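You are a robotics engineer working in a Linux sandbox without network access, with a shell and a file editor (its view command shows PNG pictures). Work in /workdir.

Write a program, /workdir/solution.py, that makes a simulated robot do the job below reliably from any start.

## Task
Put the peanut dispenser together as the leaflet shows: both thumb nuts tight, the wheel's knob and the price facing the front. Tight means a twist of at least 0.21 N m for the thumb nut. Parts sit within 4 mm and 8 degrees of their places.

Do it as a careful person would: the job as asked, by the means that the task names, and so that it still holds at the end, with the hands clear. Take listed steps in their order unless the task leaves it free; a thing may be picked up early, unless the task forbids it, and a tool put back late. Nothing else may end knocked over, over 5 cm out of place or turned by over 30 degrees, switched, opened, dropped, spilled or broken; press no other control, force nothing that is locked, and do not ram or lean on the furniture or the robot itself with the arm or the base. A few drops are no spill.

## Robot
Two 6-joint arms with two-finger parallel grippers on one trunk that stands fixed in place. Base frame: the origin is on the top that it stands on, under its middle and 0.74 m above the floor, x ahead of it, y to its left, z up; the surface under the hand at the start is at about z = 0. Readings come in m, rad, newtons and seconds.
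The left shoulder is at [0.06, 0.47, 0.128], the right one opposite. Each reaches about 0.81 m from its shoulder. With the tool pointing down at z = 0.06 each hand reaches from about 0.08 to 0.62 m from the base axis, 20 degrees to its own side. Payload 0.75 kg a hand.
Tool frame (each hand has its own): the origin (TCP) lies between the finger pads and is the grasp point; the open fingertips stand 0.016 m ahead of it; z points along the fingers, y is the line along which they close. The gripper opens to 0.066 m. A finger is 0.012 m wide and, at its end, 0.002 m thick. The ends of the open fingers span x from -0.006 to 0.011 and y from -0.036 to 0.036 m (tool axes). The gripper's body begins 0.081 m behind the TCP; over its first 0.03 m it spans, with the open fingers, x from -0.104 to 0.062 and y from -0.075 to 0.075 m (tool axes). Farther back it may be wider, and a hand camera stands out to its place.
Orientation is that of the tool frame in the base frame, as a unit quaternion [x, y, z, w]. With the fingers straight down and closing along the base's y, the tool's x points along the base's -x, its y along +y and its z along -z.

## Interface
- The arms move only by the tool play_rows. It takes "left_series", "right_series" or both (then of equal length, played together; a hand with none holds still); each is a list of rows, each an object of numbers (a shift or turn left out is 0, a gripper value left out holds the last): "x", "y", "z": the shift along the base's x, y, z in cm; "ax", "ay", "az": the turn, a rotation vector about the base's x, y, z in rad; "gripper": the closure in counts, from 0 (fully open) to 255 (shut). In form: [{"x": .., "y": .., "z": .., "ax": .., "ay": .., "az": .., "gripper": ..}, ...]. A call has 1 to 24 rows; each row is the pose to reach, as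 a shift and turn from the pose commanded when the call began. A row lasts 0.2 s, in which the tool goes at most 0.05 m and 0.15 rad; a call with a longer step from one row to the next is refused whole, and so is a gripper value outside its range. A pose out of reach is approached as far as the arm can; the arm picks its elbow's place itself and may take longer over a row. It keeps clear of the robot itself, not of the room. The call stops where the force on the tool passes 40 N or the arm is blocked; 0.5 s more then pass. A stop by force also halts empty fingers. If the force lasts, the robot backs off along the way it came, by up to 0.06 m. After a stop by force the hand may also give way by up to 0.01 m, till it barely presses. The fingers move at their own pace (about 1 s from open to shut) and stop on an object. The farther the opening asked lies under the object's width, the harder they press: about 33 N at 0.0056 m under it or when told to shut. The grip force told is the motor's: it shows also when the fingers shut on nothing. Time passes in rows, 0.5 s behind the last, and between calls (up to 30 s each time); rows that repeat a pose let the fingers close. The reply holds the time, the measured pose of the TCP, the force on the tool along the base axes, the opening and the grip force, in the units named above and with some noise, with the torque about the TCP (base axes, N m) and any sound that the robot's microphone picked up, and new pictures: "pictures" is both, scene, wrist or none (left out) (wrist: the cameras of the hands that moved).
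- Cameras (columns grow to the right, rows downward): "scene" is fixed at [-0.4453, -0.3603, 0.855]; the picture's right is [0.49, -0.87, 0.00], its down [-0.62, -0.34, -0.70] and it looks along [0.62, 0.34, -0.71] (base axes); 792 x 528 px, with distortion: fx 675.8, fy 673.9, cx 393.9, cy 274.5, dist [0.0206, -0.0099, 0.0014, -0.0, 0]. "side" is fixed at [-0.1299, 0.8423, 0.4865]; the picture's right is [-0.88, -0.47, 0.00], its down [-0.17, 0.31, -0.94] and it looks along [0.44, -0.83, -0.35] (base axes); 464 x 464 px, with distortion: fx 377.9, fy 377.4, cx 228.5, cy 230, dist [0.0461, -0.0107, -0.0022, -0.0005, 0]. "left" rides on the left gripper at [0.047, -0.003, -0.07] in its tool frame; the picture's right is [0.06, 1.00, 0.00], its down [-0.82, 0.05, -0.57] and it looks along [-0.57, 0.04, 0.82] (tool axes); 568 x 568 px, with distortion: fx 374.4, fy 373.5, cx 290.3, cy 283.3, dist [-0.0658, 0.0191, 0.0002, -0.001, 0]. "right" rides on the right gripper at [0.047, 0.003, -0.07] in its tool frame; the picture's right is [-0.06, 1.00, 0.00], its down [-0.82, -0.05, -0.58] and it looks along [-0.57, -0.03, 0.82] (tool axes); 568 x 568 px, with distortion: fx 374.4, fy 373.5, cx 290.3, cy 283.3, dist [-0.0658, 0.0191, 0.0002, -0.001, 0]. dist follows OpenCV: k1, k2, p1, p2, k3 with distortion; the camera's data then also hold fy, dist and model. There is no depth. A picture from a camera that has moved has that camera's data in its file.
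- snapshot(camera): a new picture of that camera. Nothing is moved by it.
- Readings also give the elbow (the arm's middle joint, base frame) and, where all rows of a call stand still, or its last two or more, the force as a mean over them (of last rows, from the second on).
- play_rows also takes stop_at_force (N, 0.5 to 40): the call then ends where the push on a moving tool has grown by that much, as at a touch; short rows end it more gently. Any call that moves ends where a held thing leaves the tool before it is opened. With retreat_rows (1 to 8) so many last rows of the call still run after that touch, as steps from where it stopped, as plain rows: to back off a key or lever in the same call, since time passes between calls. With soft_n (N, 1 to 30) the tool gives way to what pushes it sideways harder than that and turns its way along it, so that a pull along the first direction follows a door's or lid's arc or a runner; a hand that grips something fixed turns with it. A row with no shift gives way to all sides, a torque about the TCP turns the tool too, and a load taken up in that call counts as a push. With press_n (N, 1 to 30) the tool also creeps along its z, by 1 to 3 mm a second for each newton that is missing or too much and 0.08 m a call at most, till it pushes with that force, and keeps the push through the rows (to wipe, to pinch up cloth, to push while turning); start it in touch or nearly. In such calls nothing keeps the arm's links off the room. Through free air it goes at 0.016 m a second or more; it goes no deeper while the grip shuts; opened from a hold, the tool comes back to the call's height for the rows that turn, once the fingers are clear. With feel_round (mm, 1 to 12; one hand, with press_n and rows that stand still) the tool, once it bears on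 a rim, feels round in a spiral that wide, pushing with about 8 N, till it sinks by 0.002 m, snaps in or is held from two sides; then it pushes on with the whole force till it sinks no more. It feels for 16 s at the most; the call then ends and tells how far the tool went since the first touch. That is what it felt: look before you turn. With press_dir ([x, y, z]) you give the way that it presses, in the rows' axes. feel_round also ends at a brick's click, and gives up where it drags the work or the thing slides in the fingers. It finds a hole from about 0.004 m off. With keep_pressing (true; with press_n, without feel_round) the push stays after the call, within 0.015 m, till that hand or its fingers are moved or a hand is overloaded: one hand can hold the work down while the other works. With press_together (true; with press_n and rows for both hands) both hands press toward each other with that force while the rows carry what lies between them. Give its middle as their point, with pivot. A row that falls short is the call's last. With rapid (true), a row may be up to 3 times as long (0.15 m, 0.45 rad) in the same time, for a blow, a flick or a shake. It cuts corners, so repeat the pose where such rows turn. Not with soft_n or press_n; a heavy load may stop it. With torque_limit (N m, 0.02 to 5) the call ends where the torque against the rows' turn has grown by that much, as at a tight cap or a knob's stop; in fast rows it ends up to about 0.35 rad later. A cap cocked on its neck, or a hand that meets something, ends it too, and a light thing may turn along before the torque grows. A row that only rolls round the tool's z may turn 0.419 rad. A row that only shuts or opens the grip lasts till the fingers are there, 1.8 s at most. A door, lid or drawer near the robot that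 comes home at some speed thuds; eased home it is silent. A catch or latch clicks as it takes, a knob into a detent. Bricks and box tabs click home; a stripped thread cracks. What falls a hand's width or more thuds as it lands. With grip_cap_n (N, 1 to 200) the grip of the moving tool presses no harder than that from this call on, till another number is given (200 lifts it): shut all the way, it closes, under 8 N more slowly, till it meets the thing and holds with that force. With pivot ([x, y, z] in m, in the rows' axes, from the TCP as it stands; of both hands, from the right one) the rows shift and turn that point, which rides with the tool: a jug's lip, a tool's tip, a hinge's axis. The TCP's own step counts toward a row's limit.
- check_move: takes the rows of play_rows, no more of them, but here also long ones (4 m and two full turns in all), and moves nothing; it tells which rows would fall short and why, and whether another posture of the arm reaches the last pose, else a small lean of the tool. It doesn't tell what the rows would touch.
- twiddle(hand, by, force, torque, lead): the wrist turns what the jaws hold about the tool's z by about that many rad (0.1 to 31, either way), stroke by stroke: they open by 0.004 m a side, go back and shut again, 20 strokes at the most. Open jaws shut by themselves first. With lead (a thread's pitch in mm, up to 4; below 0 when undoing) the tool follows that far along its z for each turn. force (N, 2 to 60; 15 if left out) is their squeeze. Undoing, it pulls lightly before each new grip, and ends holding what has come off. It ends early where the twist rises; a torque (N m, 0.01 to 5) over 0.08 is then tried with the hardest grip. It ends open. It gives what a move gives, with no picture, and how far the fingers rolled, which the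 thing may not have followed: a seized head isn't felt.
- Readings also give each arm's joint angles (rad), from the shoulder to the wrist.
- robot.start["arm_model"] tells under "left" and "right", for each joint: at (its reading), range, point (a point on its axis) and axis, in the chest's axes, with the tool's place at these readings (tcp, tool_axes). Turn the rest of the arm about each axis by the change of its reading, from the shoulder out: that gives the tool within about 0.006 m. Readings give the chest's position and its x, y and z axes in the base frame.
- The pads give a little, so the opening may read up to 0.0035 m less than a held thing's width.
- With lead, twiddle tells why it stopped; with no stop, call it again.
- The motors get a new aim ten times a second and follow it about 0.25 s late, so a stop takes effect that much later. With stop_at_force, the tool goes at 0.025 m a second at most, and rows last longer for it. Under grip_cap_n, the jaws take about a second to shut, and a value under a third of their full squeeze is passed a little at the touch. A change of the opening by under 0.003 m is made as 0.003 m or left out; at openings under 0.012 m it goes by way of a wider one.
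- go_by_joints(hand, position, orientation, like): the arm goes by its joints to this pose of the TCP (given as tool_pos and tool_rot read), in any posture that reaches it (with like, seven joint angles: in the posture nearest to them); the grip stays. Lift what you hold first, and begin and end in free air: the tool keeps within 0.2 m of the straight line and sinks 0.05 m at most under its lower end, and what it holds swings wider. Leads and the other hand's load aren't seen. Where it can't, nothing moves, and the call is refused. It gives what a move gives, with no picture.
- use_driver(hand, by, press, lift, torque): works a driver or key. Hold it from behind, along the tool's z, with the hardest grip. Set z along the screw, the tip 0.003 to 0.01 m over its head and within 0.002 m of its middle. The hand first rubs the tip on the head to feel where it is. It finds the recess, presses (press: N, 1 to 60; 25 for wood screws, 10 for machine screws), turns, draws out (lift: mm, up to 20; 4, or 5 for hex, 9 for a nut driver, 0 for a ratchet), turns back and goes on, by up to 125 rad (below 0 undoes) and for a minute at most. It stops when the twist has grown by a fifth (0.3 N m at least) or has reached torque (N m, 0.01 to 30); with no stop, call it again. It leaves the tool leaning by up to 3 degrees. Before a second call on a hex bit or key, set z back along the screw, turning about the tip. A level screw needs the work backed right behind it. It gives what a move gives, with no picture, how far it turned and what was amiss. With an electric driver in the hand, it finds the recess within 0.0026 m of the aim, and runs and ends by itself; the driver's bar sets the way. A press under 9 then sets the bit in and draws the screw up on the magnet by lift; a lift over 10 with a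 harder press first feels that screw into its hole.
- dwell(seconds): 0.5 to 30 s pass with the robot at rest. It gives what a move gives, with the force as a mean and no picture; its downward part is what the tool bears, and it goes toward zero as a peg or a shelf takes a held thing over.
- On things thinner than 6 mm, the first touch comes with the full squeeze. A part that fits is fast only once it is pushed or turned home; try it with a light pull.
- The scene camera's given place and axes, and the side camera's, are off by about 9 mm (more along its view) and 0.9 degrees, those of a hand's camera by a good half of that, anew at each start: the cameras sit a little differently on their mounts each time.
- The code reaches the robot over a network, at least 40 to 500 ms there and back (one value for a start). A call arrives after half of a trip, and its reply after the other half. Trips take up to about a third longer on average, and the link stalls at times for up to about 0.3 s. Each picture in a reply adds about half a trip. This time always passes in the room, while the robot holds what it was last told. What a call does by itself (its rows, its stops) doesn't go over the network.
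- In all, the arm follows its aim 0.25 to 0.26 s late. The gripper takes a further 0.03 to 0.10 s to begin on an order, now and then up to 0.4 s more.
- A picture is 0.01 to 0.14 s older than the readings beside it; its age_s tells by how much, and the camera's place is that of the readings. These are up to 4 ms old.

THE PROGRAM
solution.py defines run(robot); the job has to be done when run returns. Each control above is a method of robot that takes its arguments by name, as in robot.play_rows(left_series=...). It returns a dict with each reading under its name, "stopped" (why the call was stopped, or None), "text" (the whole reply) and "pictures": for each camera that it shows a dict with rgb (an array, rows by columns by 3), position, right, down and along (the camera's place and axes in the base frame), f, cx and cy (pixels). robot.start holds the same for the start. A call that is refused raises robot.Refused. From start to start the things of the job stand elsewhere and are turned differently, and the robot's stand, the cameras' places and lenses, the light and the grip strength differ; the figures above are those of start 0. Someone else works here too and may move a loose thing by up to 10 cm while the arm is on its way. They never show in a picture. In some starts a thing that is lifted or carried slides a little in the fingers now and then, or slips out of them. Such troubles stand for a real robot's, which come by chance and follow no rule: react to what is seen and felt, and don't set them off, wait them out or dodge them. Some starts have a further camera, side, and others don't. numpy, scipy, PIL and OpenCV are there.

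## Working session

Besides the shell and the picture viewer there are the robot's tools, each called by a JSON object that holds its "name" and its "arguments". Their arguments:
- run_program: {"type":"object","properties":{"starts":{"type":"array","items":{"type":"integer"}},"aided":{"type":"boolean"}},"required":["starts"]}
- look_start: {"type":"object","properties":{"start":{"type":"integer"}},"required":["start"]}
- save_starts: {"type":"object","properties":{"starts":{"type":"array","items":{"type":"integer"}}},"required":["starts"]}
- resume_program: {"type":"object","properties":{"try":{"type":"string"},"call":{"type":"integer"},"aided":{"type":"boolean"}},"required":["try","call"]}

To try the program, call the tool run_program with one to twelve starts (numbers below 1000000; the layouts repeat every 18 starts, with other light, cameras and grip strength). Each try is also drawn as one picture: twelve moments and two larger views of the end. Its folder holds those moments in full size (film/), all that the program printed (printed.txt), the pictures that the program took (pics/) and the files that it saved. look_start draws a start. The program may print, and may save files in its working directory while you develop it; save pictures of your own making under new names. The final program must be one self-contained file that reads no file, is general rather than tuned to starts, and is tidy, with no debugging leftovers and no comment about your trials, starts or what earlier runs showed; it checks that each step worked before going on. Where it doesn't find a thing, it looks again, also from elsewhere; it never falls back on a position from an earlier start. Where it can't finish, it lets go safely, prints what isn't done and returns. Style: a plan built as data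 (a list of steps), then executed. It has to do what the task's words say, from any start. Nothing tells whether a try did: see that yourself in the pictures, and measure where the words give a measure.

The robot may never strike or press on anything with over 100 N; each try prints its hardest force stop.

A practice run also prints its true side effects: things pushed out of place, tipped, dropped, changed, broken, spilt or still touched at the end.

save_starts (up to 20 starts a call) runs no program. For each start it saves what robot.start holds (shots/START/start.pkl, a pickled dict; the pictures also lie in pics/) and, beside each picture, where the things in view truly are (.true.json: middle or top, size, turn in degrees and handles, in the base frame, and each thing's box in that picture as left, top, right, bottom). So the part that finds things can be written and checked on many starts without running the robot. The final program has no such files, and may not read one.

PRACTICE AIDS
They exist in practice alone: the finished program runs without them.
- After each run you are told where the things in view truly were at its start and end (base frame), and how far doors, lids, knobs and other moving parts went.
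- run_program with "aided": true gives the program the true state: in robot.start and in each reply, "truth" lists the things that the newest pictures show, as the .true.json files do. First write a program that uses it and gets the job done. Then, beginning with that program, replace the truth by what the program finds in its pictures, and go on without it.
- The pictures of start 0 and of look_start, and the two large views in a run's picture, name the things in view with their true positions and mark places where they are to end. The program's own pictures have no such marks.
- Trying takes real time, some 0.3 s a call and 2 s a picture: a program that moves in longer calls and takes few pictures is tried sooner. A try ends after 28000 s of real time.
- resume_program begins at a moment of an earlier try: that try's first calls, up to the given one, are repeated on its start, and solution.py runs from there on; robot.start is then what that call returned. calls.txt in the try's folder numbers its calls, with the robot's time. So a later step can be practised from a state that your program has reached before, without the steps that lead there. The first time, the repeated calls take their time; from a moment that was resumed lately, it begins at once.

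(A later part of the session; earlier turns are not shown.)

```bash
cd /workdir && cat src/80_job.py
```

```text
# ---------------------------------------------------------------- the job

OVERVIEWS = {"left": [(110, 210), (290, 210), (460, 210), (290, 0)],
             "right": [(110, 0), (290, 0), (460, -20), (440, -220), (110, -210), (320, -420)]}
FURTHER_OVERVIEWS = {"left": [(250, 400), (460, 0), (110, 0)], "right": [(290, -210), (110, -420), (480, -440)]}
FOOT_VIEWS = [(25, -75), (45, 0), (25, 75), (0, 165), (5, 0)]
CHECK_VIEWS = [(50, 30), (25, 60), (45, -30)]
INVENTORY = ["board", "bridge", "plate", "case", "leaflet", "lid", "housing", "dish", "spout", "hopper", "wheel",
             "cup", "nut", "nut"]
SEEN, FOUND = 0.32, 0.45
PITCH, ROLL_FRICTION = 1.25, 0.06
PATIENCE = 6


class Gate:
    """An opening on a part's way down: where it may be, given the offsets from the aim at which the part stuck."""

    OFFSETS = box(np.linspace(-2.5, 2.5, 21), np.linspace(-2.5, 2.5, 21), [0])

    def __init__(self, height, play):
        self.height, self.play = height, play
        self.odds = np.exp(-norm(self.OFFSETS, axis=1) / 0.45)

    def chance(self, offset, blur):
        return (0.5 + 0.5 * np.tanh((self.play - abs(self.OFFSETS - offset)[:, :2]) / blur)).prod(1)

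    def missed(self, offset):
        self.odds *= 1 - 0.85 * self.chance(offset, 0.3)

    def best_offset(self):
        return max(self.OFFSETS, key=lambda offset: self.odds @ self.chance(offset, 0.5))


def screw(arm, point):
    """Rolls the gripped nut on by most of a turn, pressing it down lightly. Gives the twist reached if it met a stop."""
    sink = SHOULDER / arm.radius(point)
    arm.play([arm.taut(arm.joints, SHOULDER) + sink * 1.5])
    try:
        for end in (-0.2, HIGHEST[5] - 0.5):
            arm.play([arm.aim + ROLL * (end - arm.aim[5]) + sink * PITCH / 2], torque_limit=0.15)
        return 0.0
    except Stop as stop:
        if "torque" not in str(stop):
            raise
    arm.play([arm.taut(arm.joints) + ROLL * 0.02])
    torques = [0.0]
    while len(torques) < 11 and np.mean(torques[-2:]) < 0.33:
        arm.play([arm.aim + ROLL * 0.04], rest=2)
        torques.append(abs(arm.reply[arm.side + "_ft_torque"][2]) - ROLL_FRICTION)
    dbg("   twists", np.array(torques))  #dev
    return max(np.convolve(torques, [0.5, 0.5]))


class Job:
    """The assembly. Parts are `loose`, in a hand, or `built` in; a step is `done` once its check has passed."""

    def __init__(self, robot):
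        self.arms = [Arm(robot, side) for side in ("left", "right")]
        self.bench = Bench(self.arms)
        self.mishaps = (Trouble, robot.Refused)
        self.foot = None
        self.loose, self.built, self.done = [], {}, set()
        self.last_seen = {}

    @property
    def pending(self):
        return [step for step in PLAN if step.name not in self.done]

    def others(self, *things):
        return [thing for thing in self.bench.things if thing not in things and thing.kind != "arm's berth"]

    # Getting to know the bench

    def overviews(self, spots, ceiling=HIGH):
        return [picture for arm in self.arms for x, y in spots[arm.side]
                for picture in self.bench.view(arm, (x, y, 0), 440, ceiling=ceiling)]

    def find_foot(self, pictures):
        """Starts the calibration from the overviews, in which each arm is still some degrees off."""
        calibration = None
        for arm in self.arms:
            own = [picture for picture in pictures if picture.arm is arm]
            for picture in sorted(own, key=lambda p: -(colours(p)["green"] & (p.blocked == 0)).sum()):
                find = search("foot", [picture], [], leeway=UNCALIBRATED)
                if find.score > 0.5:
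                    calibration = calibration or Calibration(self.arms, Thing("foot", find.frame))
                    seen = sight(picture, SHAPES["foot"], find.frame, spread(*UNCALIBRATED))
                    if calibration.add(picture, inv(picture.frame) @ seen.frame):
                        break
            else:
                return None
            for other in best_views(own, SHAPES["foot"], calibration.foot.frame):
                if other is not picture:
                    calibration.add(other)
        return calibration

    def calibrate(self):
        """Finds the foot and calibrates both arms on it. Gives the overviews, or nothing if the foot was lost."""
        pictures, calibration = [], None
        for spots in (OVERVIEWS, FURTHER_OVERVIEWS):
            if calibration is None:
                pictures += self.overviews(spots)
                calibration = self.find_foot(pictures)
        if calibration is None:
            return []
        self.foot = self.built["foot"] = calibration.foot
        leaflet = search("leaflet", pictures, self.others())
        nearby = [self.foot, Thing("leaflet", leaflet.frame)] if leaflet.score > FOUND else [self.foot]
        self.bench.things += nearby
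        distance, ceiling = (250, LOW) if leaflet.score > FOUND else (400, HIGH)
        seen = [calibration.add(picture) for arm in self.arms[::-1] for angles in FOOT_VIEWS
                for picture in self.bench.view(arm, self.foot.frame[:3, 3] + 20 * UP, distance, *angles, ceiling)]
        dbg("foot", self.foot.frame[:2, 3], heading(self.foot.frame) / DEG, sum(seen), "errors", calibration.state)  #dev
        self.bench.things = [thing for thing in self.bench.things if thing not in nearby]
        return pictures if sum(seen) >= 0.7 * len(seen) else []

    def spot(self, kind, pictures, fallen=False):
        """The best place for a thing of this kind: where such things are kept, or wherever it may have `fallen`."""
        known = [thing for thing in self.others() if thing.kind != "board" or kind not in ON_THE_BOARD]
        find = search_fallen(kind, pictures, known) if fallen else search(kind, pictures, known, rests(kind)[0])
        dbg("found", kind, find.score, None if find.frame is None else np.r_[find.frame[:3, 3], heading(find.frame) / DEG, lean(find.frame) / DEG], find.evidence)  #dev
        return find

    def add(self, kind, frame, pictures):
        thing = Thing(kind, frame)
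        self.bench.things.append(thing)
        if kind in HOLDS:
            self.loose.append(thing)
        if kind == "plate":
            self.face_price_forward(thing, pictures)

    def survey(self):
        """Calibrates the arms and finds everything on the table."""
        for arm in self.arms:
            arm.play([np.r_[arm.joints[0], PARKED[1:]], PARKED], 0.8, closure=0)
            arm.anchor(PARKED)
        pictures = self.calibrate() or self.calibrate() or self.calibrate()
        if not pictures:
            raise Trouble("the dispenser's foot is not to be seen")
        self.bench.things.append(self.foot)
        missing = list(INVENTORY)
        for spots in (None, FURTHER_OVERVIEWS):
            if spots and missing:
                pictures += self.overviews(spots)
            for kind in list(missing):
                find = self.spot(kind, pictures)
                if find.score > FOUND:
                    self.add(kind, find.frame, pictures)
                    missing.remove(kind)

    @staticmethod
    def face_price_forward(plate, pictures):
        """Turns the plate's model so that its -y face is the printed one."""
        contrast = {-1: [], 1: []}
        for picture, side in product(pictures, BOTH):
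            to_camera = inv(picture.frame) @ plate.frame
            eye = inv(to_camera)[:3, 3]
            pixels = picture.project(apply(to_camera, box(np.arange(-22, 23), [3 * side], np.arange(14, 36))))
            if side * eye[1] > 0.3 * norm(eye) and picture.shows(pixels).all():
                greens = picture.rgb[(*pixels.round().astype(int).T[::-1], 1)]
                contrast[side].append(np.percentile(greens, 8) / np.percentile(greens, 80))
        dbg("plate", contrast)  #dev
        front, back = (np.median(contrast[side] or 0.75) for side in BOTH)
        if back < front:
            plate.frame = plate.frame @ flat(yaw=np.pi)

    # Keeping track

    def seat(self, step):
        """Where the step's part belongs, given where its host stands."""
        host_seat = next((flat(*other.seat) for other in PLAN if other.name == step.host), pose())
        return self.built[step.host].frame @ inv(host_seat) @ flat(*step.seat)

    def track(self, picture, spot, doubted=()):
        """Follows the dispenser, which slides easily, and trims the arm to agree with the picture at the spot.

        The `doubted` things only count as hiding what is behind them.
        """
        foot, trimmed = self.foot.frame, not np.array_equal(picture.arm.trim, pose())
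        group = Group([(thing.shape, inv(foot) @ thing.frame) for thing in self.built.values() if thing not in doubted])
        drift = spread(*((0.4, 0.1) if trimmed else (1.2, 0.3)), inv(foot) @ pose(spot))
        doubts = [drift + spread((shift, shift, 0), (0, 0, degrees)) for shift, degrees in ((0.6, 0.2), (5, 2), (14, 6))]
        seen = sight_widely(picture, group, foot, doubts, [*doubted, *self.loose], enough=0.6)
        change = seen.frame @ inv(foot)
        dbg("   track", seen.score, seen.count, mmdeg(pose(-spot) @ change @ pose(spot)))  #dev
        if seen.count < 100:
            return
        if seen.score < SEEN:
            raise Astray("the dispenser is not where it was")
        slide = flat(*apply(change, spot)[:2], 0, heading(change)) @ flat(*-spot[:2])
        self.shift(slide)
        picture.arm.trim = slide @ inv(change) @ picture.arm.trim

    def shift(self, slide):
        for thing in self.built.values():
            thing.frame = slide @ thing.frame

    def watch(self, arm, thing):
        """Brings a loose thing's pose up to date from where the hand is."""
        picture, upright = arm.look(), pose(axes=thing.frame[:3, :3].T)
        doubts = [spread((shift, shift, 1.5), (0.5, 0.5, shift), upright) for shift in (3, 10)]
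        seen = sight_widely(picture, thing.shape, thing.frame, doubts, self.others(thing))
        note("take", picture, [(thing.kind, seen.frame)], seen.score, mmdeg(inv(thing.frame) @ seen.frame))  #dev
        if seen.score < SEEN:
            self.lose(thing)
            raise Trouble(f"the {thing.kind} is not where it was")
        thing.frame = seen.frame

    def watch_load(self, picture):
        """Brings the held part's pose in the fingers up to date. Tells whether it was seen."""
        arm, load = picture.arm, picture.arm.load
        pinch, swivel = inv(load.frame) @ pose(PINCH), 0.3 if arm.hold.edge_on else 10
        doubts = [spread((1.5, 0.4, 1.5), min(0.6, swivel), pinch), spread((5, 0.4, 5), (0.6, swivel, 0.6), pinch)]
        for swing in (0, -3 * swivel, 3 * swivel):
            guess = arm.tool() @ pose(PINCH) @ turn(y=swing * DEG) @ pose(-PINCH) @ arm.grasped
            seen = sight_widely(picture, load.shape, guess, doubts)
            dbg("   in hand", seen.score, seen.count, mmdeg(pose(-PINCH) @ inv(arm.tool()) @ seen.frame @ inv(load.frame) @ pose(PINCH)))  #dev
            if seen.score > SEEN + abs(swing) / 400:
                load.frame = inv(arm.tool()) @ seen.frame
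                slip = untwist(inv(arm.grasped) @ load.frame)
                if norm(slip[:3]) > 2 or norm(slip[3:]) > 1.5 * DEG:
                    arm.grasped = load.frame
                return True
        return False

    def lose(self, thing):
        for things in (self.bench.things, self.loose):
            if thing in things:
                things.remove(thing)
        self.last_seen[thing.kind] = thing.frame[:3, 3] * (1, 1, 0)

    def views_round(self, spot, distance, slant):
        arm = min(self.arms, key=lambda arm: norm(arm.shoulder - spot))
        return [picture for side in (0, 90, -90) for picture in self.bench.view(arm, spot, distance, slant, side)]

    def seek(self, kind):
        """Looks for a part that has gone, first round its last place and then all over the table."""
        pictures = self.views_round(self.last_seen.get(kind, self.foot.frame[:3, 3]), 380, 5)
        for spots, needed in ((None, FOUND + 0.1), (OVERVIEWS, FOUND + 0.05), (FURTHER_OVERVIEWS, FOUND)):
            pictures += self.overviews(spots, LOW) if spots else []
            find = self.spot(kind, pictures, fallen=True)
            if find.score > FOUND - 0.1:
                pictures += self.views_round(apply(find.frame, SHAPES[kind].middle), 270, 30)
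                find = self.spot(kind, pictures, fallen=True)
            if find.score > needed:
                return self.add(kind, find.frame, pictures)
        raise Trouble(f"the {kind} is not to be seen")

    def seek_dispenser(self):
        """Finds the dispenser again after it has been moved."""
        known = self.others(*self.built.values())
        find = search("foot", self.overviews(OVERVIEWS), known)
        if find.score < FOUND:
            raise Astray("the dispenser is not to be seen")
        self.shift(find.frame @ inv(self.foot.frame))

    # Taking and leaving

    def fetch(self, step):
        """Takes the step's part so that it can go to its seat. Gives the arm, and its trim at the seat if known.

        If need be, a part that is in the way is moved first, or this one is righted or put down on its way.
        """
        for legs_left in range(6, -1, -1):
            if not any(thing.kind == step.kind for thing in self.loose):
                self.seek(step.kind)
            options = [option for thing in self.loose if thing.kind == step.kind
                       for option in self.bench.moves(thing, step, self.seat(step), legs_left > 0)]
            cost, thing, pick, place, stopover = min(options, key=lambda option: option[0])
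            if cost == np.inf:
                thing, pick, place, stopover = self.bench.way_to(thing, self.loose)
            dbg("FETCH", step.name, thing.kind, pick.arm.side, "tilt", pick.tilt, [float(round(o[0], 2)) for o in options], None if stopover is None else stopover[:2, 3])  #dev
            trim = self.rehearse(step, place) if step.blind and stopover is None else pose()
            self.take(thing, pick, place)
            if stopover is None:
                return pick.arm, trim
            self.set_down(pick.arm, stopover)
        raise Trouble(f"no arm can take the {step.kind} to its place")

    def rehearse(self, step, grasp):
        """Sights the seat with the empty hand, from the very pose in which it will bring the part."""
        self.bench.travel(grasp.arm, grasp.arm.joints_for(raised(self.seat(step) @ grasp.grip, step.depth + 8)))
        self.watch_seat(grasp.arm.look(), step)
        return grasp.arm.trim

    def take(self, thing, grasp, wanted):
        """Picks the thing up. A symmetric one then counts as held in the `wanted` grasp, which looks the same."""
        def goal(back=0):
            return pose(way * back) @ thing.frame @ grasp.grip

        arm, way, opening = grasp.arm, approach(thing.frame, grasp.grip), grasp.hold.width + TAKING
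        arm.grip(min(opening, arm.opening))
        self.bench.travel(arm, arm.joints_for(goal(HOVER)))
        arm.grip(opening)
        clear = min(HOVER, ((thing.cloud - apply(goal(), PINCH)) @ way).max() + 9)
        for _ in range(2):
            self.watch(arm, thing)
            if self.bench.clearance(arm, goal(), opening, way, [thing])[1] < 0:
                raise Trouble(f"the {thing.kind} lies too close to something for this grasp")
            arm.poise(goal(clear), PINCH, 0.8, 3, tries=8)
        if arm.lower(goal(4), PINCH, way, stride=6) > 3:
            raise Trouble(f"the fingers do not get round the {thing.kind}")
        arm.poise(goal(), PINCH, 0.6, 3, tries=6)
        arm.lower(goal(), PINCH, swing=True)
        offset = untwist(inv(arm.tool()) @ goal()) * (1, 0, 1, 0, 1, 0)
        arm.grip(0)
        dbg("gripped", arm.opening, arm.reply[arm.side + "_grip_force"], offset)  #dev
        if not arm.holds(grasp.hold.width):
            raise Trouble(f"the fingers missed the {thing.kind}")
        self.lose(thing)
        arm.hold, arm.grasped = grasp.hold, twist(offset) @ inv(wanted.grip)
        arm.load, arm.origin = Thing(thing.kind, arm.grasped), arm.tool() @ arm.grasped
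        self.bench.withdraw(arm, (12, 45))

    def release(self, arm):
        """Opens the fingers a little, and gives the part that they have let go."""
        arm.relax()
        thing = carried(arm)
        arm.grip(arm.hold.width + PARTING)
        arm.load = None
        self.bench.things.append(thing)
        return thing

    def draw_off(self, arm):
        self.bench.withdraw(arm)
        self.bench.widen(arm)

    def set_down(self, arm, frame):
        self.bench.travel(arm, arm.joints_for(raised(frame @ inv(arm.load.frame), 35)))
        self.watch_load(arm.look())
        goal, point = frame @ inv(arm.load.frame), arm.load.frame[:3, 3]
        arm.poise(raised(goal, 6), point, 2, 3, tries=4)
        arm.lower(raised(goal, -3), point)
        thing = self.release(arm)
        thing.frame = frame
        self.loose.append(thing)
        self.draw_off(arm)
        self.watch(arm, thing)

    def clear_hands(self):
        """After a mishap: notes what has slipped out, lifts the hands clear and puts down what they still hold."""
        for arm in self.arms:
            if not arm.parked:
                arm.relax()
            if arm.load and not arm.holds(arm.hold.width):
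                self.note_drop(carried(arm))
                arm.load = None
            if not arm.load:
                self.bench.widen(arm)
            if self.bench.room(arm, [arm.tool()], arm.opening, arm.load)[0] < 15:
                self.bench.withdraw(arm, (10, 25, 45))
            if arm.load:
                self.set_down(arm, self.bench.resting_place(arm))

    def note_drop(self, thing):
        """A part that slipped out over its seat may have fallen into it, which the next review will tell."""
        step = self.pending[0]
        if step.kind == thing.kind and norm((thing.frame - self.seat(step))[:2, 3]) < 25:
            thing.frame = raised(self.seat(step), step.perch)
            self.bench.things.append(thing)
            self.built[step.name] = thing
        else:
            self.lose(thing)

    # Putting in

    def watch_seat(self, picture, step, screens=()):
        """Brings the dispenser's pose up to date, and that of the part which has the step's seat."""
        self.track(picture, self.seat(step)[:3, 3] + step.gates[-1][0] * UP, screens)
        host = self.built[step.host]
        if host is not self.foot:
            seen = sight(picture, host.shape, host.frame, spread((0.5, 0.5, 0.1), (0.05, 0.05, 0.4)),
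                         self.others(host) + list(screens))
            dbg("   host", seen.score, seen.count, mmdeg(inv(host.frame) @ seen.frame))  #dev
            if seen.score > 0.55 and seen.count > 100:
                host.frame = host.frame @ level(inv(host.frame) @ seen.frame)
        note("aim", picture, [(t.kind, t.frame) for t in list(screens) + list(self.built.values())[::-1]])  #dev

    def aim(self, arm, step):
        """Looks at the held part and the dispenser. Gives the seat, and the part's origin in the tool frame."""
        picture = arm.look()
        if not self.watch_load(picture):
            raise Trouble(f"the {step.kind} is not to be seen in the fingers")
        self.watch_seat(picture, step, [carried(arm)])
        dbg("   at", mmdeg(inv(self.seat(step)) @ arm.tool() @ arm.load.frame))  #dev
        tips, rest = self.bench.clearance(arm, self.seat(step) @ inv(arm.load.frame), arm.opening)
        if tips < -2 or rest < 0:
            raise Trouble(f"the {step.kind} has shifted too far in the fingers")
        return self.seat(step), arm.load.frame[:3, 3]

    def insert(self, step, arm, trim):
        """Lowers the held part through the step's gates. Where it lands on a rim, it is lifted and tried again.

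        On the last stretch it is steered toward the dispenser's axis, so that the parts' play does not add up.
        """
        def goal(height, offset=(0, 0, 0)):
            return seat @ pose(offset) @ flat(z=height) @ inv(arm.load.frame)

        seat, span = self.seat(step), max(20, arm.load.shape.high[0])
        gates = [Gate(*gate) for gate in step.gates]
        self.bench.travel(arm, arm.joints_for(goal(step.depth + 25)))
        arm.trim = trim
        seat, point = self.aim(arm, step)
        arm.poise(goal(step.depth + 2), point, 0.8, 4, span, tries=8)
        for _ in range(24):
            gate, offset = gates[0], gates[0].best_offset()
            seat, point = self.aim(arm, step)
            arm.poise(goal(gate.height, offset), point, min(0.8, gate.play / 2), 3, span, tries=14)
            left = arm.lower(goal(gate.height - 3.5, offset), point, swing=True, leeway=gate.play + 0.8)
            reached = apply(inv(seat) @ arm.tool(), point)
            dbg("ATTEMPT", step.name, offset[:2], reached, left, "q2", arm.joints[2])  #dev
            if left < 1.5 and len(gates) > 1:
                gates.pop(0)
                arm.lower(goal(gates[0].height + 4), point)
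                continue
            if left < 1.5:
                centred = apply(inv(seat) @ self.foot.frame, step.seat).clip(-gate.play, gate.play) * (1, 1, 0)
                left = arm.lower(goal(-6 if step.blind else step.perch - 0.7, centred), point)
                if step.blind and left < 1:
                    raise Trouble(f"nothing bears the {step.kind} where its seat should be")
                seat, point = self.aim(arm, step)
                if misfit(carried(arm), seat)[1] < step.perch + 2.8:
                    return
            gate.missed(reached)
        raise Trouble(f"the {step.kind} does not go in")

    # Screwing

    def tighten(self, step):
        """Screws the nut down, a turn at a time, till the wrist's motor tells that it is tight."""
        def over(arm, height):
            q = arm.joints_for(flat(*nut.frame[:3, 3] + (10 + height) * UP) @ DOWN @ pose(-point))
            return np.r_[q[:5], LOWEST[5] + 0.05]

        def centre():
            self.watch_nut(arm, step)
            arm.poise(arm.tool(over(arm, 0)), point, 0.6, 0, 5, tries=8)

        nut, point, width = self.built[step.name], PINCH * UP, HOLDS["nut"][0].width
        arm = max(self.arms, key=lambda arm: over(arm, 0)[2])
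        self.bench.travel(arm, over(arm, 30))
        arm.grip(width + PARTING)
        centre()
        for _ in range(20):
            centre()
            gap = (nut.frame - self.seat(step))[2, 3]
            arm.grip(0)
            if not arm.holds(width):
                raise Trouble("the fingers missed the nut")
            torque = screw(arm, point)
            dbg("STROKE", gap, torque, arm.opening, arm.joints[5], apply(arm.tool(), point) - nut.frame[:3, 3], "q2", arm.joints[2])  #dev
            arm.relax()
            arm.grip(width + PARTING)
            if torque > step.torque + 0.03 and gap < PITCH + 1:
                nut.frame = raised(nut.frame, -gap)
                return self.draw_off(arm)
            self.bench.withdraw(arm, [3])
            arm.play([np.r_[arm.aim[:5], LOWEST[5] + 0.05]], rest=1)
        raise Trouble("the nut does not get tight")

    def watch_nut(self, arm, step):
        picture, nut = arm.look(), self.built[step.name]
        self.track(picture, nut.frame[:3, 3], [nut])
        seen = sight_widely(picture, nut.shape, nut.frame, [spread(1, 0.3), spread(4, 0.3)], self.others(nut))
        note("stroke", picture, [("nut", seen.frame)] + [(t.kind, t.frame) for t in self.built.values() if t is not nut], seen.score, seen.frame[:3, 3] - self.seat(step)[:3, 3])  #dev
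        if seen.score < SEEN:
            raise Trouble("the nut does not show on its stud")
        nut.frame = flat(*seen.frame[:3, 3])

    # Checking

    def views_of(self, things):
        """Pictures of these things from round the dispenser's front, each taken only when it is asked for."""
        cloud = np.concatenate([thing.cloud for thing in things])
        spot, distance = (cloud.min(0) + cloud.max(0)) / 2, 240 + 0.55 * np.ptp(cloud[:, 2])
        for (slant, side), arm in product(CHECK_VIEWS, self.arms):
            yield from self.bench.view(arm, spot, distance, slant, side * np.sign(arm.shoulder[1]))

    def sight_in_seat(self, picture, step):
        """Fits the step's part near its seat. Gives the fit, and whether that shows the part sitting right."""
        thing, seat = self.built[step.name], self.seat(step)
        perch = np.clip((thing.frame - seat)[2, 3], 0, step.perch)
        doubts = [spread((1, 1, 1.5 + perch), 0.7), spread(3, 3), spread(6, 7)]
        seen = sight_widely(picture, thing.shape, raised(seat, perch), doubts, self.others(thing), enough=0.65)
        aside, high = misfit(Thing(thing.kind, seen.frame), seat)
        note("placed", picture, [(thing.kind, seen.frame)], seen.score, seen.count, aside, high, mmdeg(inv(seat) @ seen.frame))  #dev
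        return seen, seen.score > SEEN and aside < 3.6 and -3 < high < (step.depth - 1.5 if step.torque else 2.5)

    def inspect(self, steps, spot, pictures):
        """Goes through the pictures till each step's part has mostly shown in its seat, or bears one that has.

        A part that shows elsewhere counts as loose again, and one that does not show where it should as lost.
        """
        doubted, votes, sightings = list(steps), Counter(), {step: [] for step in steps}
        for picture in pictures:
            self.track(picture, spot, [self.built[step.name] for step in doubted])
            for step in list(doubted):
                seen, right = self.sight_in_seat(picture, step)
                if seen.count > 50 and seen.score > SEEN:
                    votes[step] += 1 if right else -1
                if seen.count > 50 and not right:
                    sightings[step].append(seen)
                if votes[step] > 0:
                    self.settle(step, seen.frame)
                    doubted.remove(step)
            for step in steps[::-1]:
                if step not in doubted:
                    doubted = [other for other in doubted if other.name != step.host]
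            if not doubted:
                return
        amiss = [step for step in doubted if sightings[step] or step.name not in self.done]
        for step in steps:
            if step in amiss or step.host not in self.built:
                self.take_out(step, max(sightings[step], key=lambda seen: seen.score, default=None))
        if amiss:
            raise Trouble("not in its seat: the " + ", the ".join(step.name for step in amiss))

    def settle(self, step, frame):
        """Notes where a newly placed part sits. Its top shows best, and what is neither nut nor wheel stands upright."""
        if step.name not in self.done:
            thing, seat = self.built[step.name], self.seat(step)
            upright = seat @ level(inv(seat) @ frame @ flat(z=thing.shape.high[2]))
            thing.frame = frame if step.kind in ("nut", "wheel") else upright

    def take_out(self, step, seen):
        """Counts a part as loose where it was seen, or else as lost. A nut that sits too low is upside down."""
        thing = self.built.pop(step.name)
        self.done.discard(step.name)
        if seen and seen.score > SEEN:
            inverted = step.torque and (seen.frame - self.seat(step))[2, 3] < -3
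            thing.frame = seen.frame @ flat(z=20) @ DOWN if inverted else seen.frame
            self.loose.append(thing)
        else:
            self.lose(thing)

    def review(self):
        """Looks the whole dispenser over."""
        steps = [step for step in PLAN if step.name in self.built]
        try:
            self.inspect(steps, self.foot.frame[:3, 3] + 50 * UP, self.views_of(self.built.values()))
        except Astray:
            self.seek_dispenser()
            raise

    # The steps

    def do(self, step):
        if step.name not in self.built:
            arm, trim = self.fetch(step)
            self.insert(step, arm, trim)
            thing = self.built[step.name] = self.release(arm)
            self.draw_off(arm)
            self.inspect([step], self.seat(step)[:3, 3], chain([arm.look()], self.views_of([thing])))
        if step.torque:
            self.tighten(step)
        self.done.add(step.name)

    def assemble(self):
        """Works through the plan. After a mishap, and at the end, the hands are cleared and the work is reviewed."""
        setbacks, shaken = Counter(), False
        while True:
            task = self.pending[0].text if self.pending else "look the work over"
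            try:
                if shaken or not self.pending:
                    self.clear_hands()
                    self.review()
                    shaken = False
                if not self.pending:
                    return
                checkpoint(self)  #dev
                self.do(self.pending[0])
            except self.mishaps as mishap:
                print(f"While trying to {task}: {mishap}.")
                dbg("TROUBLE", mishap)  #dev
                shaken, setbacks[task] = True, setbacks[task] + 1
                if setbacks[task] >= PATIENCE:
                    raise

    def leave(self):
        """Puts down whatever is still held and takes the arms out of the way."""
        for _ in range(3):
            try:
                self.clear_hands()
                for arm in self.arms:
                    self.bench.park(arm)
                return
            except self.mishaps as mishap:
                print(f"While leaving: {mishap}.")


def run(robot):
    job = Job(robot)
    try:
        job.survey()
        job.assemble()
        print("The dispenser is put together.")
    except job.mishaps as mishap:
        print(f"Giving up: {mishap}.")
    job.leave()
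    for step in job.pending:
        print(f"Not done: {step.text}.")
```

```bash
cd /workdir && cat dev/g.sh; dev/g.sh 023_56 960 1030 | cut -c1-220 | head -120
```

```text
#!/bin/bash
# g.sh run_start from to [pattern]
d=$(ls -d /workdir/runs/${1/_/_start}); awk -F'[][ ]' -v a=$2 -v b=$3 '$2>=a && $2<=b' $d/dbg.txt | grep -E "${4:-.}" | grep -vE "${5:-poise|lower|candidate|anchor|^\[[0-9 s]*\] foot}" | cut -c1-150
[963 1865s]    in hand 0.85 82 [ 0.1   0.07 -0.54  0.   -0.02  0.01]
[963 1865s]    track 0.69 611 [ 0.09  0.14 -0.05 -0.04 -0.16 -0.03]
[963 1865s] aim plate
[963 1865s]    at [-0.06 -0.44  0.63 -0.96  0.89  0.12]
[970 1876s]    track 0.68 669 [ 0.02 -0.07 -0.37  0.01  0.15 -0.1 ]
[970 1876s] placed plate 0.90 132 0.63 0.91 [-0.39 -0.5   0.79  0.13  0.23 -0.01]
[974 1881s]    route 1338.14 6.13 40.00 6.13
[975 1883s]       sweep 2.88 [ -3.99  -5.91  -2.07   9.38   7.47 -12.52]
[977 1891s]       sweep 3.09 [ 0.03 -6.35  6.27 -0.37  6.33  0.47]
[978 1891s]    track 0.75 796 [ 0.89 -0.26 -0.57 -0.11 -0.23  0.05]
[978 1891s] placed dish 0.86 441 1.02 0.53 [-0.9   0.46  0.26  0.26 -0.16 -0.04]
[978 1891s] placed cup 0.81 116 0.88 0.31 [ 0.56 -0.77  0.19 -0.32  0.06 -0.01]
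[978 1891s] placed bridge 0.72 323 1.14 1.26 [ 0.61  0.9   0.76 -0.79  0.18 -0.02]
[978 1891s] placed nut 0.85 108 0.41 0.38 [-0.27  0.32  0.34 -0.02  0.16 -0.02]
[978 1891s] placed nut 0.85 83 0.21 0.46 [ 0.13  0.12  0.38 -0.09  0.31  0.01]
[978 1891s] placed spout 0.86 93 1.59 2.43 [-1.6  -0.77  1.97  0.25  0.71 -0.21]
[978 1891s] placed housing 0.79 132 0.15 0.61 [ 0.33 -0.17 -0.1  -0.73 -0.73 -0.32]
[978 1891s] placed wheel 0.72 86 4.81 2.20 [ 3.37  4.3   0.72  3.11  1.32 -2.32]
[978 1891s] placed hopper 0.79 431 1.16 1.65 [-0.58  0.78  1.38 -0.3   0.12  0.4 ]
[978 1891s] placed lid 0.87 261 0.85 1.45 [ 0.83  0.51  0.97  0.65 -0.15  0.52]
[978 1891s] placed plate 0.97 133 0.72 1.44 [-0.28 -0.58  1.29  0.1  -0.28 -0.56]
[978 1891s]    route 805.76 40.00 40.00 40.00
[979 1897s]       sweep 1.30 [ 4.34 -1.45  0.92  1.45  0.08  8.74]
[979 1897s]    route 820.85 40.00 40.00 40.00
[980 1901s]       sweep 0.92 [-5.31 -0.78  1.14  3.42 -2.4  -5.81]
[981 1901s]    track 0.67 758 [-0.63  1.75 -0.15  0.21  0.45 -0.01]
[981 1901s] placed wheel 0.69 87 5.56 2.36 [-3.11  6.    0.22  4.5  -0.71  2.14]
[981 1901s]    route 818.01 40.00 40.00 40.00
[982 1906s]       sweep 2.62 [-0.18  6.4   1.63  0.2  -4.46 -4.13]
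[982 1906s]    route 753.12 40.00 40.00 40.00
[983 1910s]       sweep 2.85 [ 2.25 -6.74  9.91  2.84  1.71 -1.97]
[984 1910s]    track 0.72 804 [-0.19 -1.12 -0.19  0.03 -0.22  0.04]
[984 1910s] placed wheel 0.70 90 5.84 -8.92 [  2.53   2.86 -10.94  -4.4    4.13   1.91]
[984 1910s]    route 747.64 40.00 40.00 40.00
[985 1916s]       sweep 2.33 [ 1.24  0.81 -8.22  1.74  4.97  5.72]
[985 1916s]    route 814.82 40.00 40.00 40.00
[986 1920s]       sweep 2.10 [-3.57  1.13  4.61 -0.83 -1.26  0.61]
[987 1920s]    track 0.71 721 [ 1.    1.08  0.59  0.29  0.29 -0.01]
[987 1920s] placed wheel 0.70 87 5.95 -0.31 [-1.9   6.87 -2.24  4.05 -0.39  1.57]
[987 1920s]    route 813.51 40.00 40.00 40.00
[988 1925s]       sweep 1.55 [ 8.01  4.83 -2.56 -2.6   1.3   3.31]
[988 1925s]    route 556.97 40.00 40.00 40.00
[989 1930s]       sweep 2.91 [ 0.39 -9.71 18.69 -0.95 -3.32  7.06]
[990 1930s]    track 0.74 815 [-2.08 -0.92  0.41  0.19 -0.13  0.04]
[990 1930s] placed wheel 0.88 63 1.71 -1.66 [ 1.08  1.21 -1.66  0.    0.15  0.6 ]
[990 1930s]    route 552.43 40.00 40.00 40.00
[991 1936s]       sweep 1.94 [ 3.83  2.11 -2.99  1.97 -3.55 -1.64]
[991 1936s]    route 259.99 40.00 40.00 40.00
[992 1940s]       sweep 1.47 [ 3.99 -1.63  5.86 -4.24 -6.29  0.25]
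[993 1940s]    track 0.64 695 [ 0.58 -0.46 -1.25 -0.25  0.05 -0.2 ]
[993 1940s] placed wheel 0.67 86 2.26 -0.78 [-0.05  2.21 -0.86 -0.16  0.   -0.09]
[993 1940s] TROUBLE not in its seat: the wheel
[994 1942s]    route 264.69 40.00 40.00 40.00
[995 1947s]       sweep 3.17 [ 6.09  9.67 -4.36 -2.61 -3.74  5.39]
[995 1947s]    route 806.63 40.00 40.00 40.00
[996 1952s]       sweep 1.97 [-5.92 -0.57 -3.    7.37  6.22 -2.05]
[997 1952s]    track 0.75 796 [ 1.49 -0.32 -0.37 -0.15 -0.22  0.05]
[997 1952s] placed dish 0.85 443 1.04 0.50 [-0.89  0.5   0.18  0.19 -0.26 -0.14]
[997 1952s] placed cup 0.80 116 0.77 0.14 [ 0.35 -0.68  0.02 -0.17  0.29 -0.01]
[997 1952s] placed bridge 0.72 334 1.08 1.40 [ 0.6   0.83  0.85 -0.84  0.22  0.1 ]
[997 1952s] placed nut 0.88 108 0.27 0.30 [-0.21  0.17  0.26 -0.09  0.13 -0.01]
[997 1952s] placed nut 0.86 84 0.17 0.32 [ 0.05  0.15  0.26 -0.02  0.26  0.01]
[997 1952s] placed spout 0.69 38 0.57 0.05 [-0.52  0.07 -0.01 -0.   -0.13 -0.35]
[997 1952s] placed housing 0.78 124 0.38 0.23 [ 0.37  0.19 -0.17 -0.35 -0.46 -0.59]
[997 1952s] placed hopper 0.79 432 1.00 1.45 [-0.4   0.71  1.22 -0.25  0.1   0.48]
[997 1952s] placed lid 0.89 255 0.92 1.05 [ 0.92  0.26  0.83  0.41 -0.02  0.29]
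[997 1952s] placed plate 0.98 132 0.54 1.05 [-0.13 -0.46  0.93  0.11 -0.21 -0.32]
[997 1952s] CHECKPOINT 14 wheel call 997 real 2515s cpu 201s
[997 1952s] FETCH wheel wheel right tilt -40 [1.43, 2.83] None
[998 1958s]    route 808.31 40.00 40.00 40.00
[999 1963s]       sweep 2.79 [  2.59   2.5  -10.91   1.81   7.97   3.1 ]
[999 1963s]    route 1594.55 40.00 6.86 6.86
[1000 1965s]       sweep 3.50 [-0.93  3.19  9.16 -4.66 -6.07 -2.46]
[1001 1970s]       sweep 0.78 [ 0.18 -3.5   3.28  3.28 -1.95  2.74]
[1002 1972s]       sweep 1.07 [ 0.91  2.96  1.29 -6.22 -1.4   9.58]
[1003 1972s] take wheel 0.57 [-5.51 -1.25  1.91  0.31  0.24  4.02]
[1008 1978s] take wheel 0.54 [ 1.13 -1.35 -0.18 -1.49 -0.08 -1.85]
[1017 1990s] gripped 27.20 27.50 [-0.9  -0.   -0.24  0.    0.   -0.  ]
[1019 1993s] TROUBLE the right arm has no clear way
[1023 1998s] TROUBLE the right arm has no clear way
[1027 2005s]    route 3656.81 -5.00 30.00 -5.00
[1028 2008s]       sweep 2.19 [-4.2   3.99 -0.62  3.46 -1.66 -3.35]
[1029 2012s]       sweep 2.82 [-2.4   9.08 -2.66 -4.89 -1.67 -3.04]
[1030 2015s]       sweep 2.98 [ -5.26   9.39   0.56 -14.91  -5.15  19.6 ]
```

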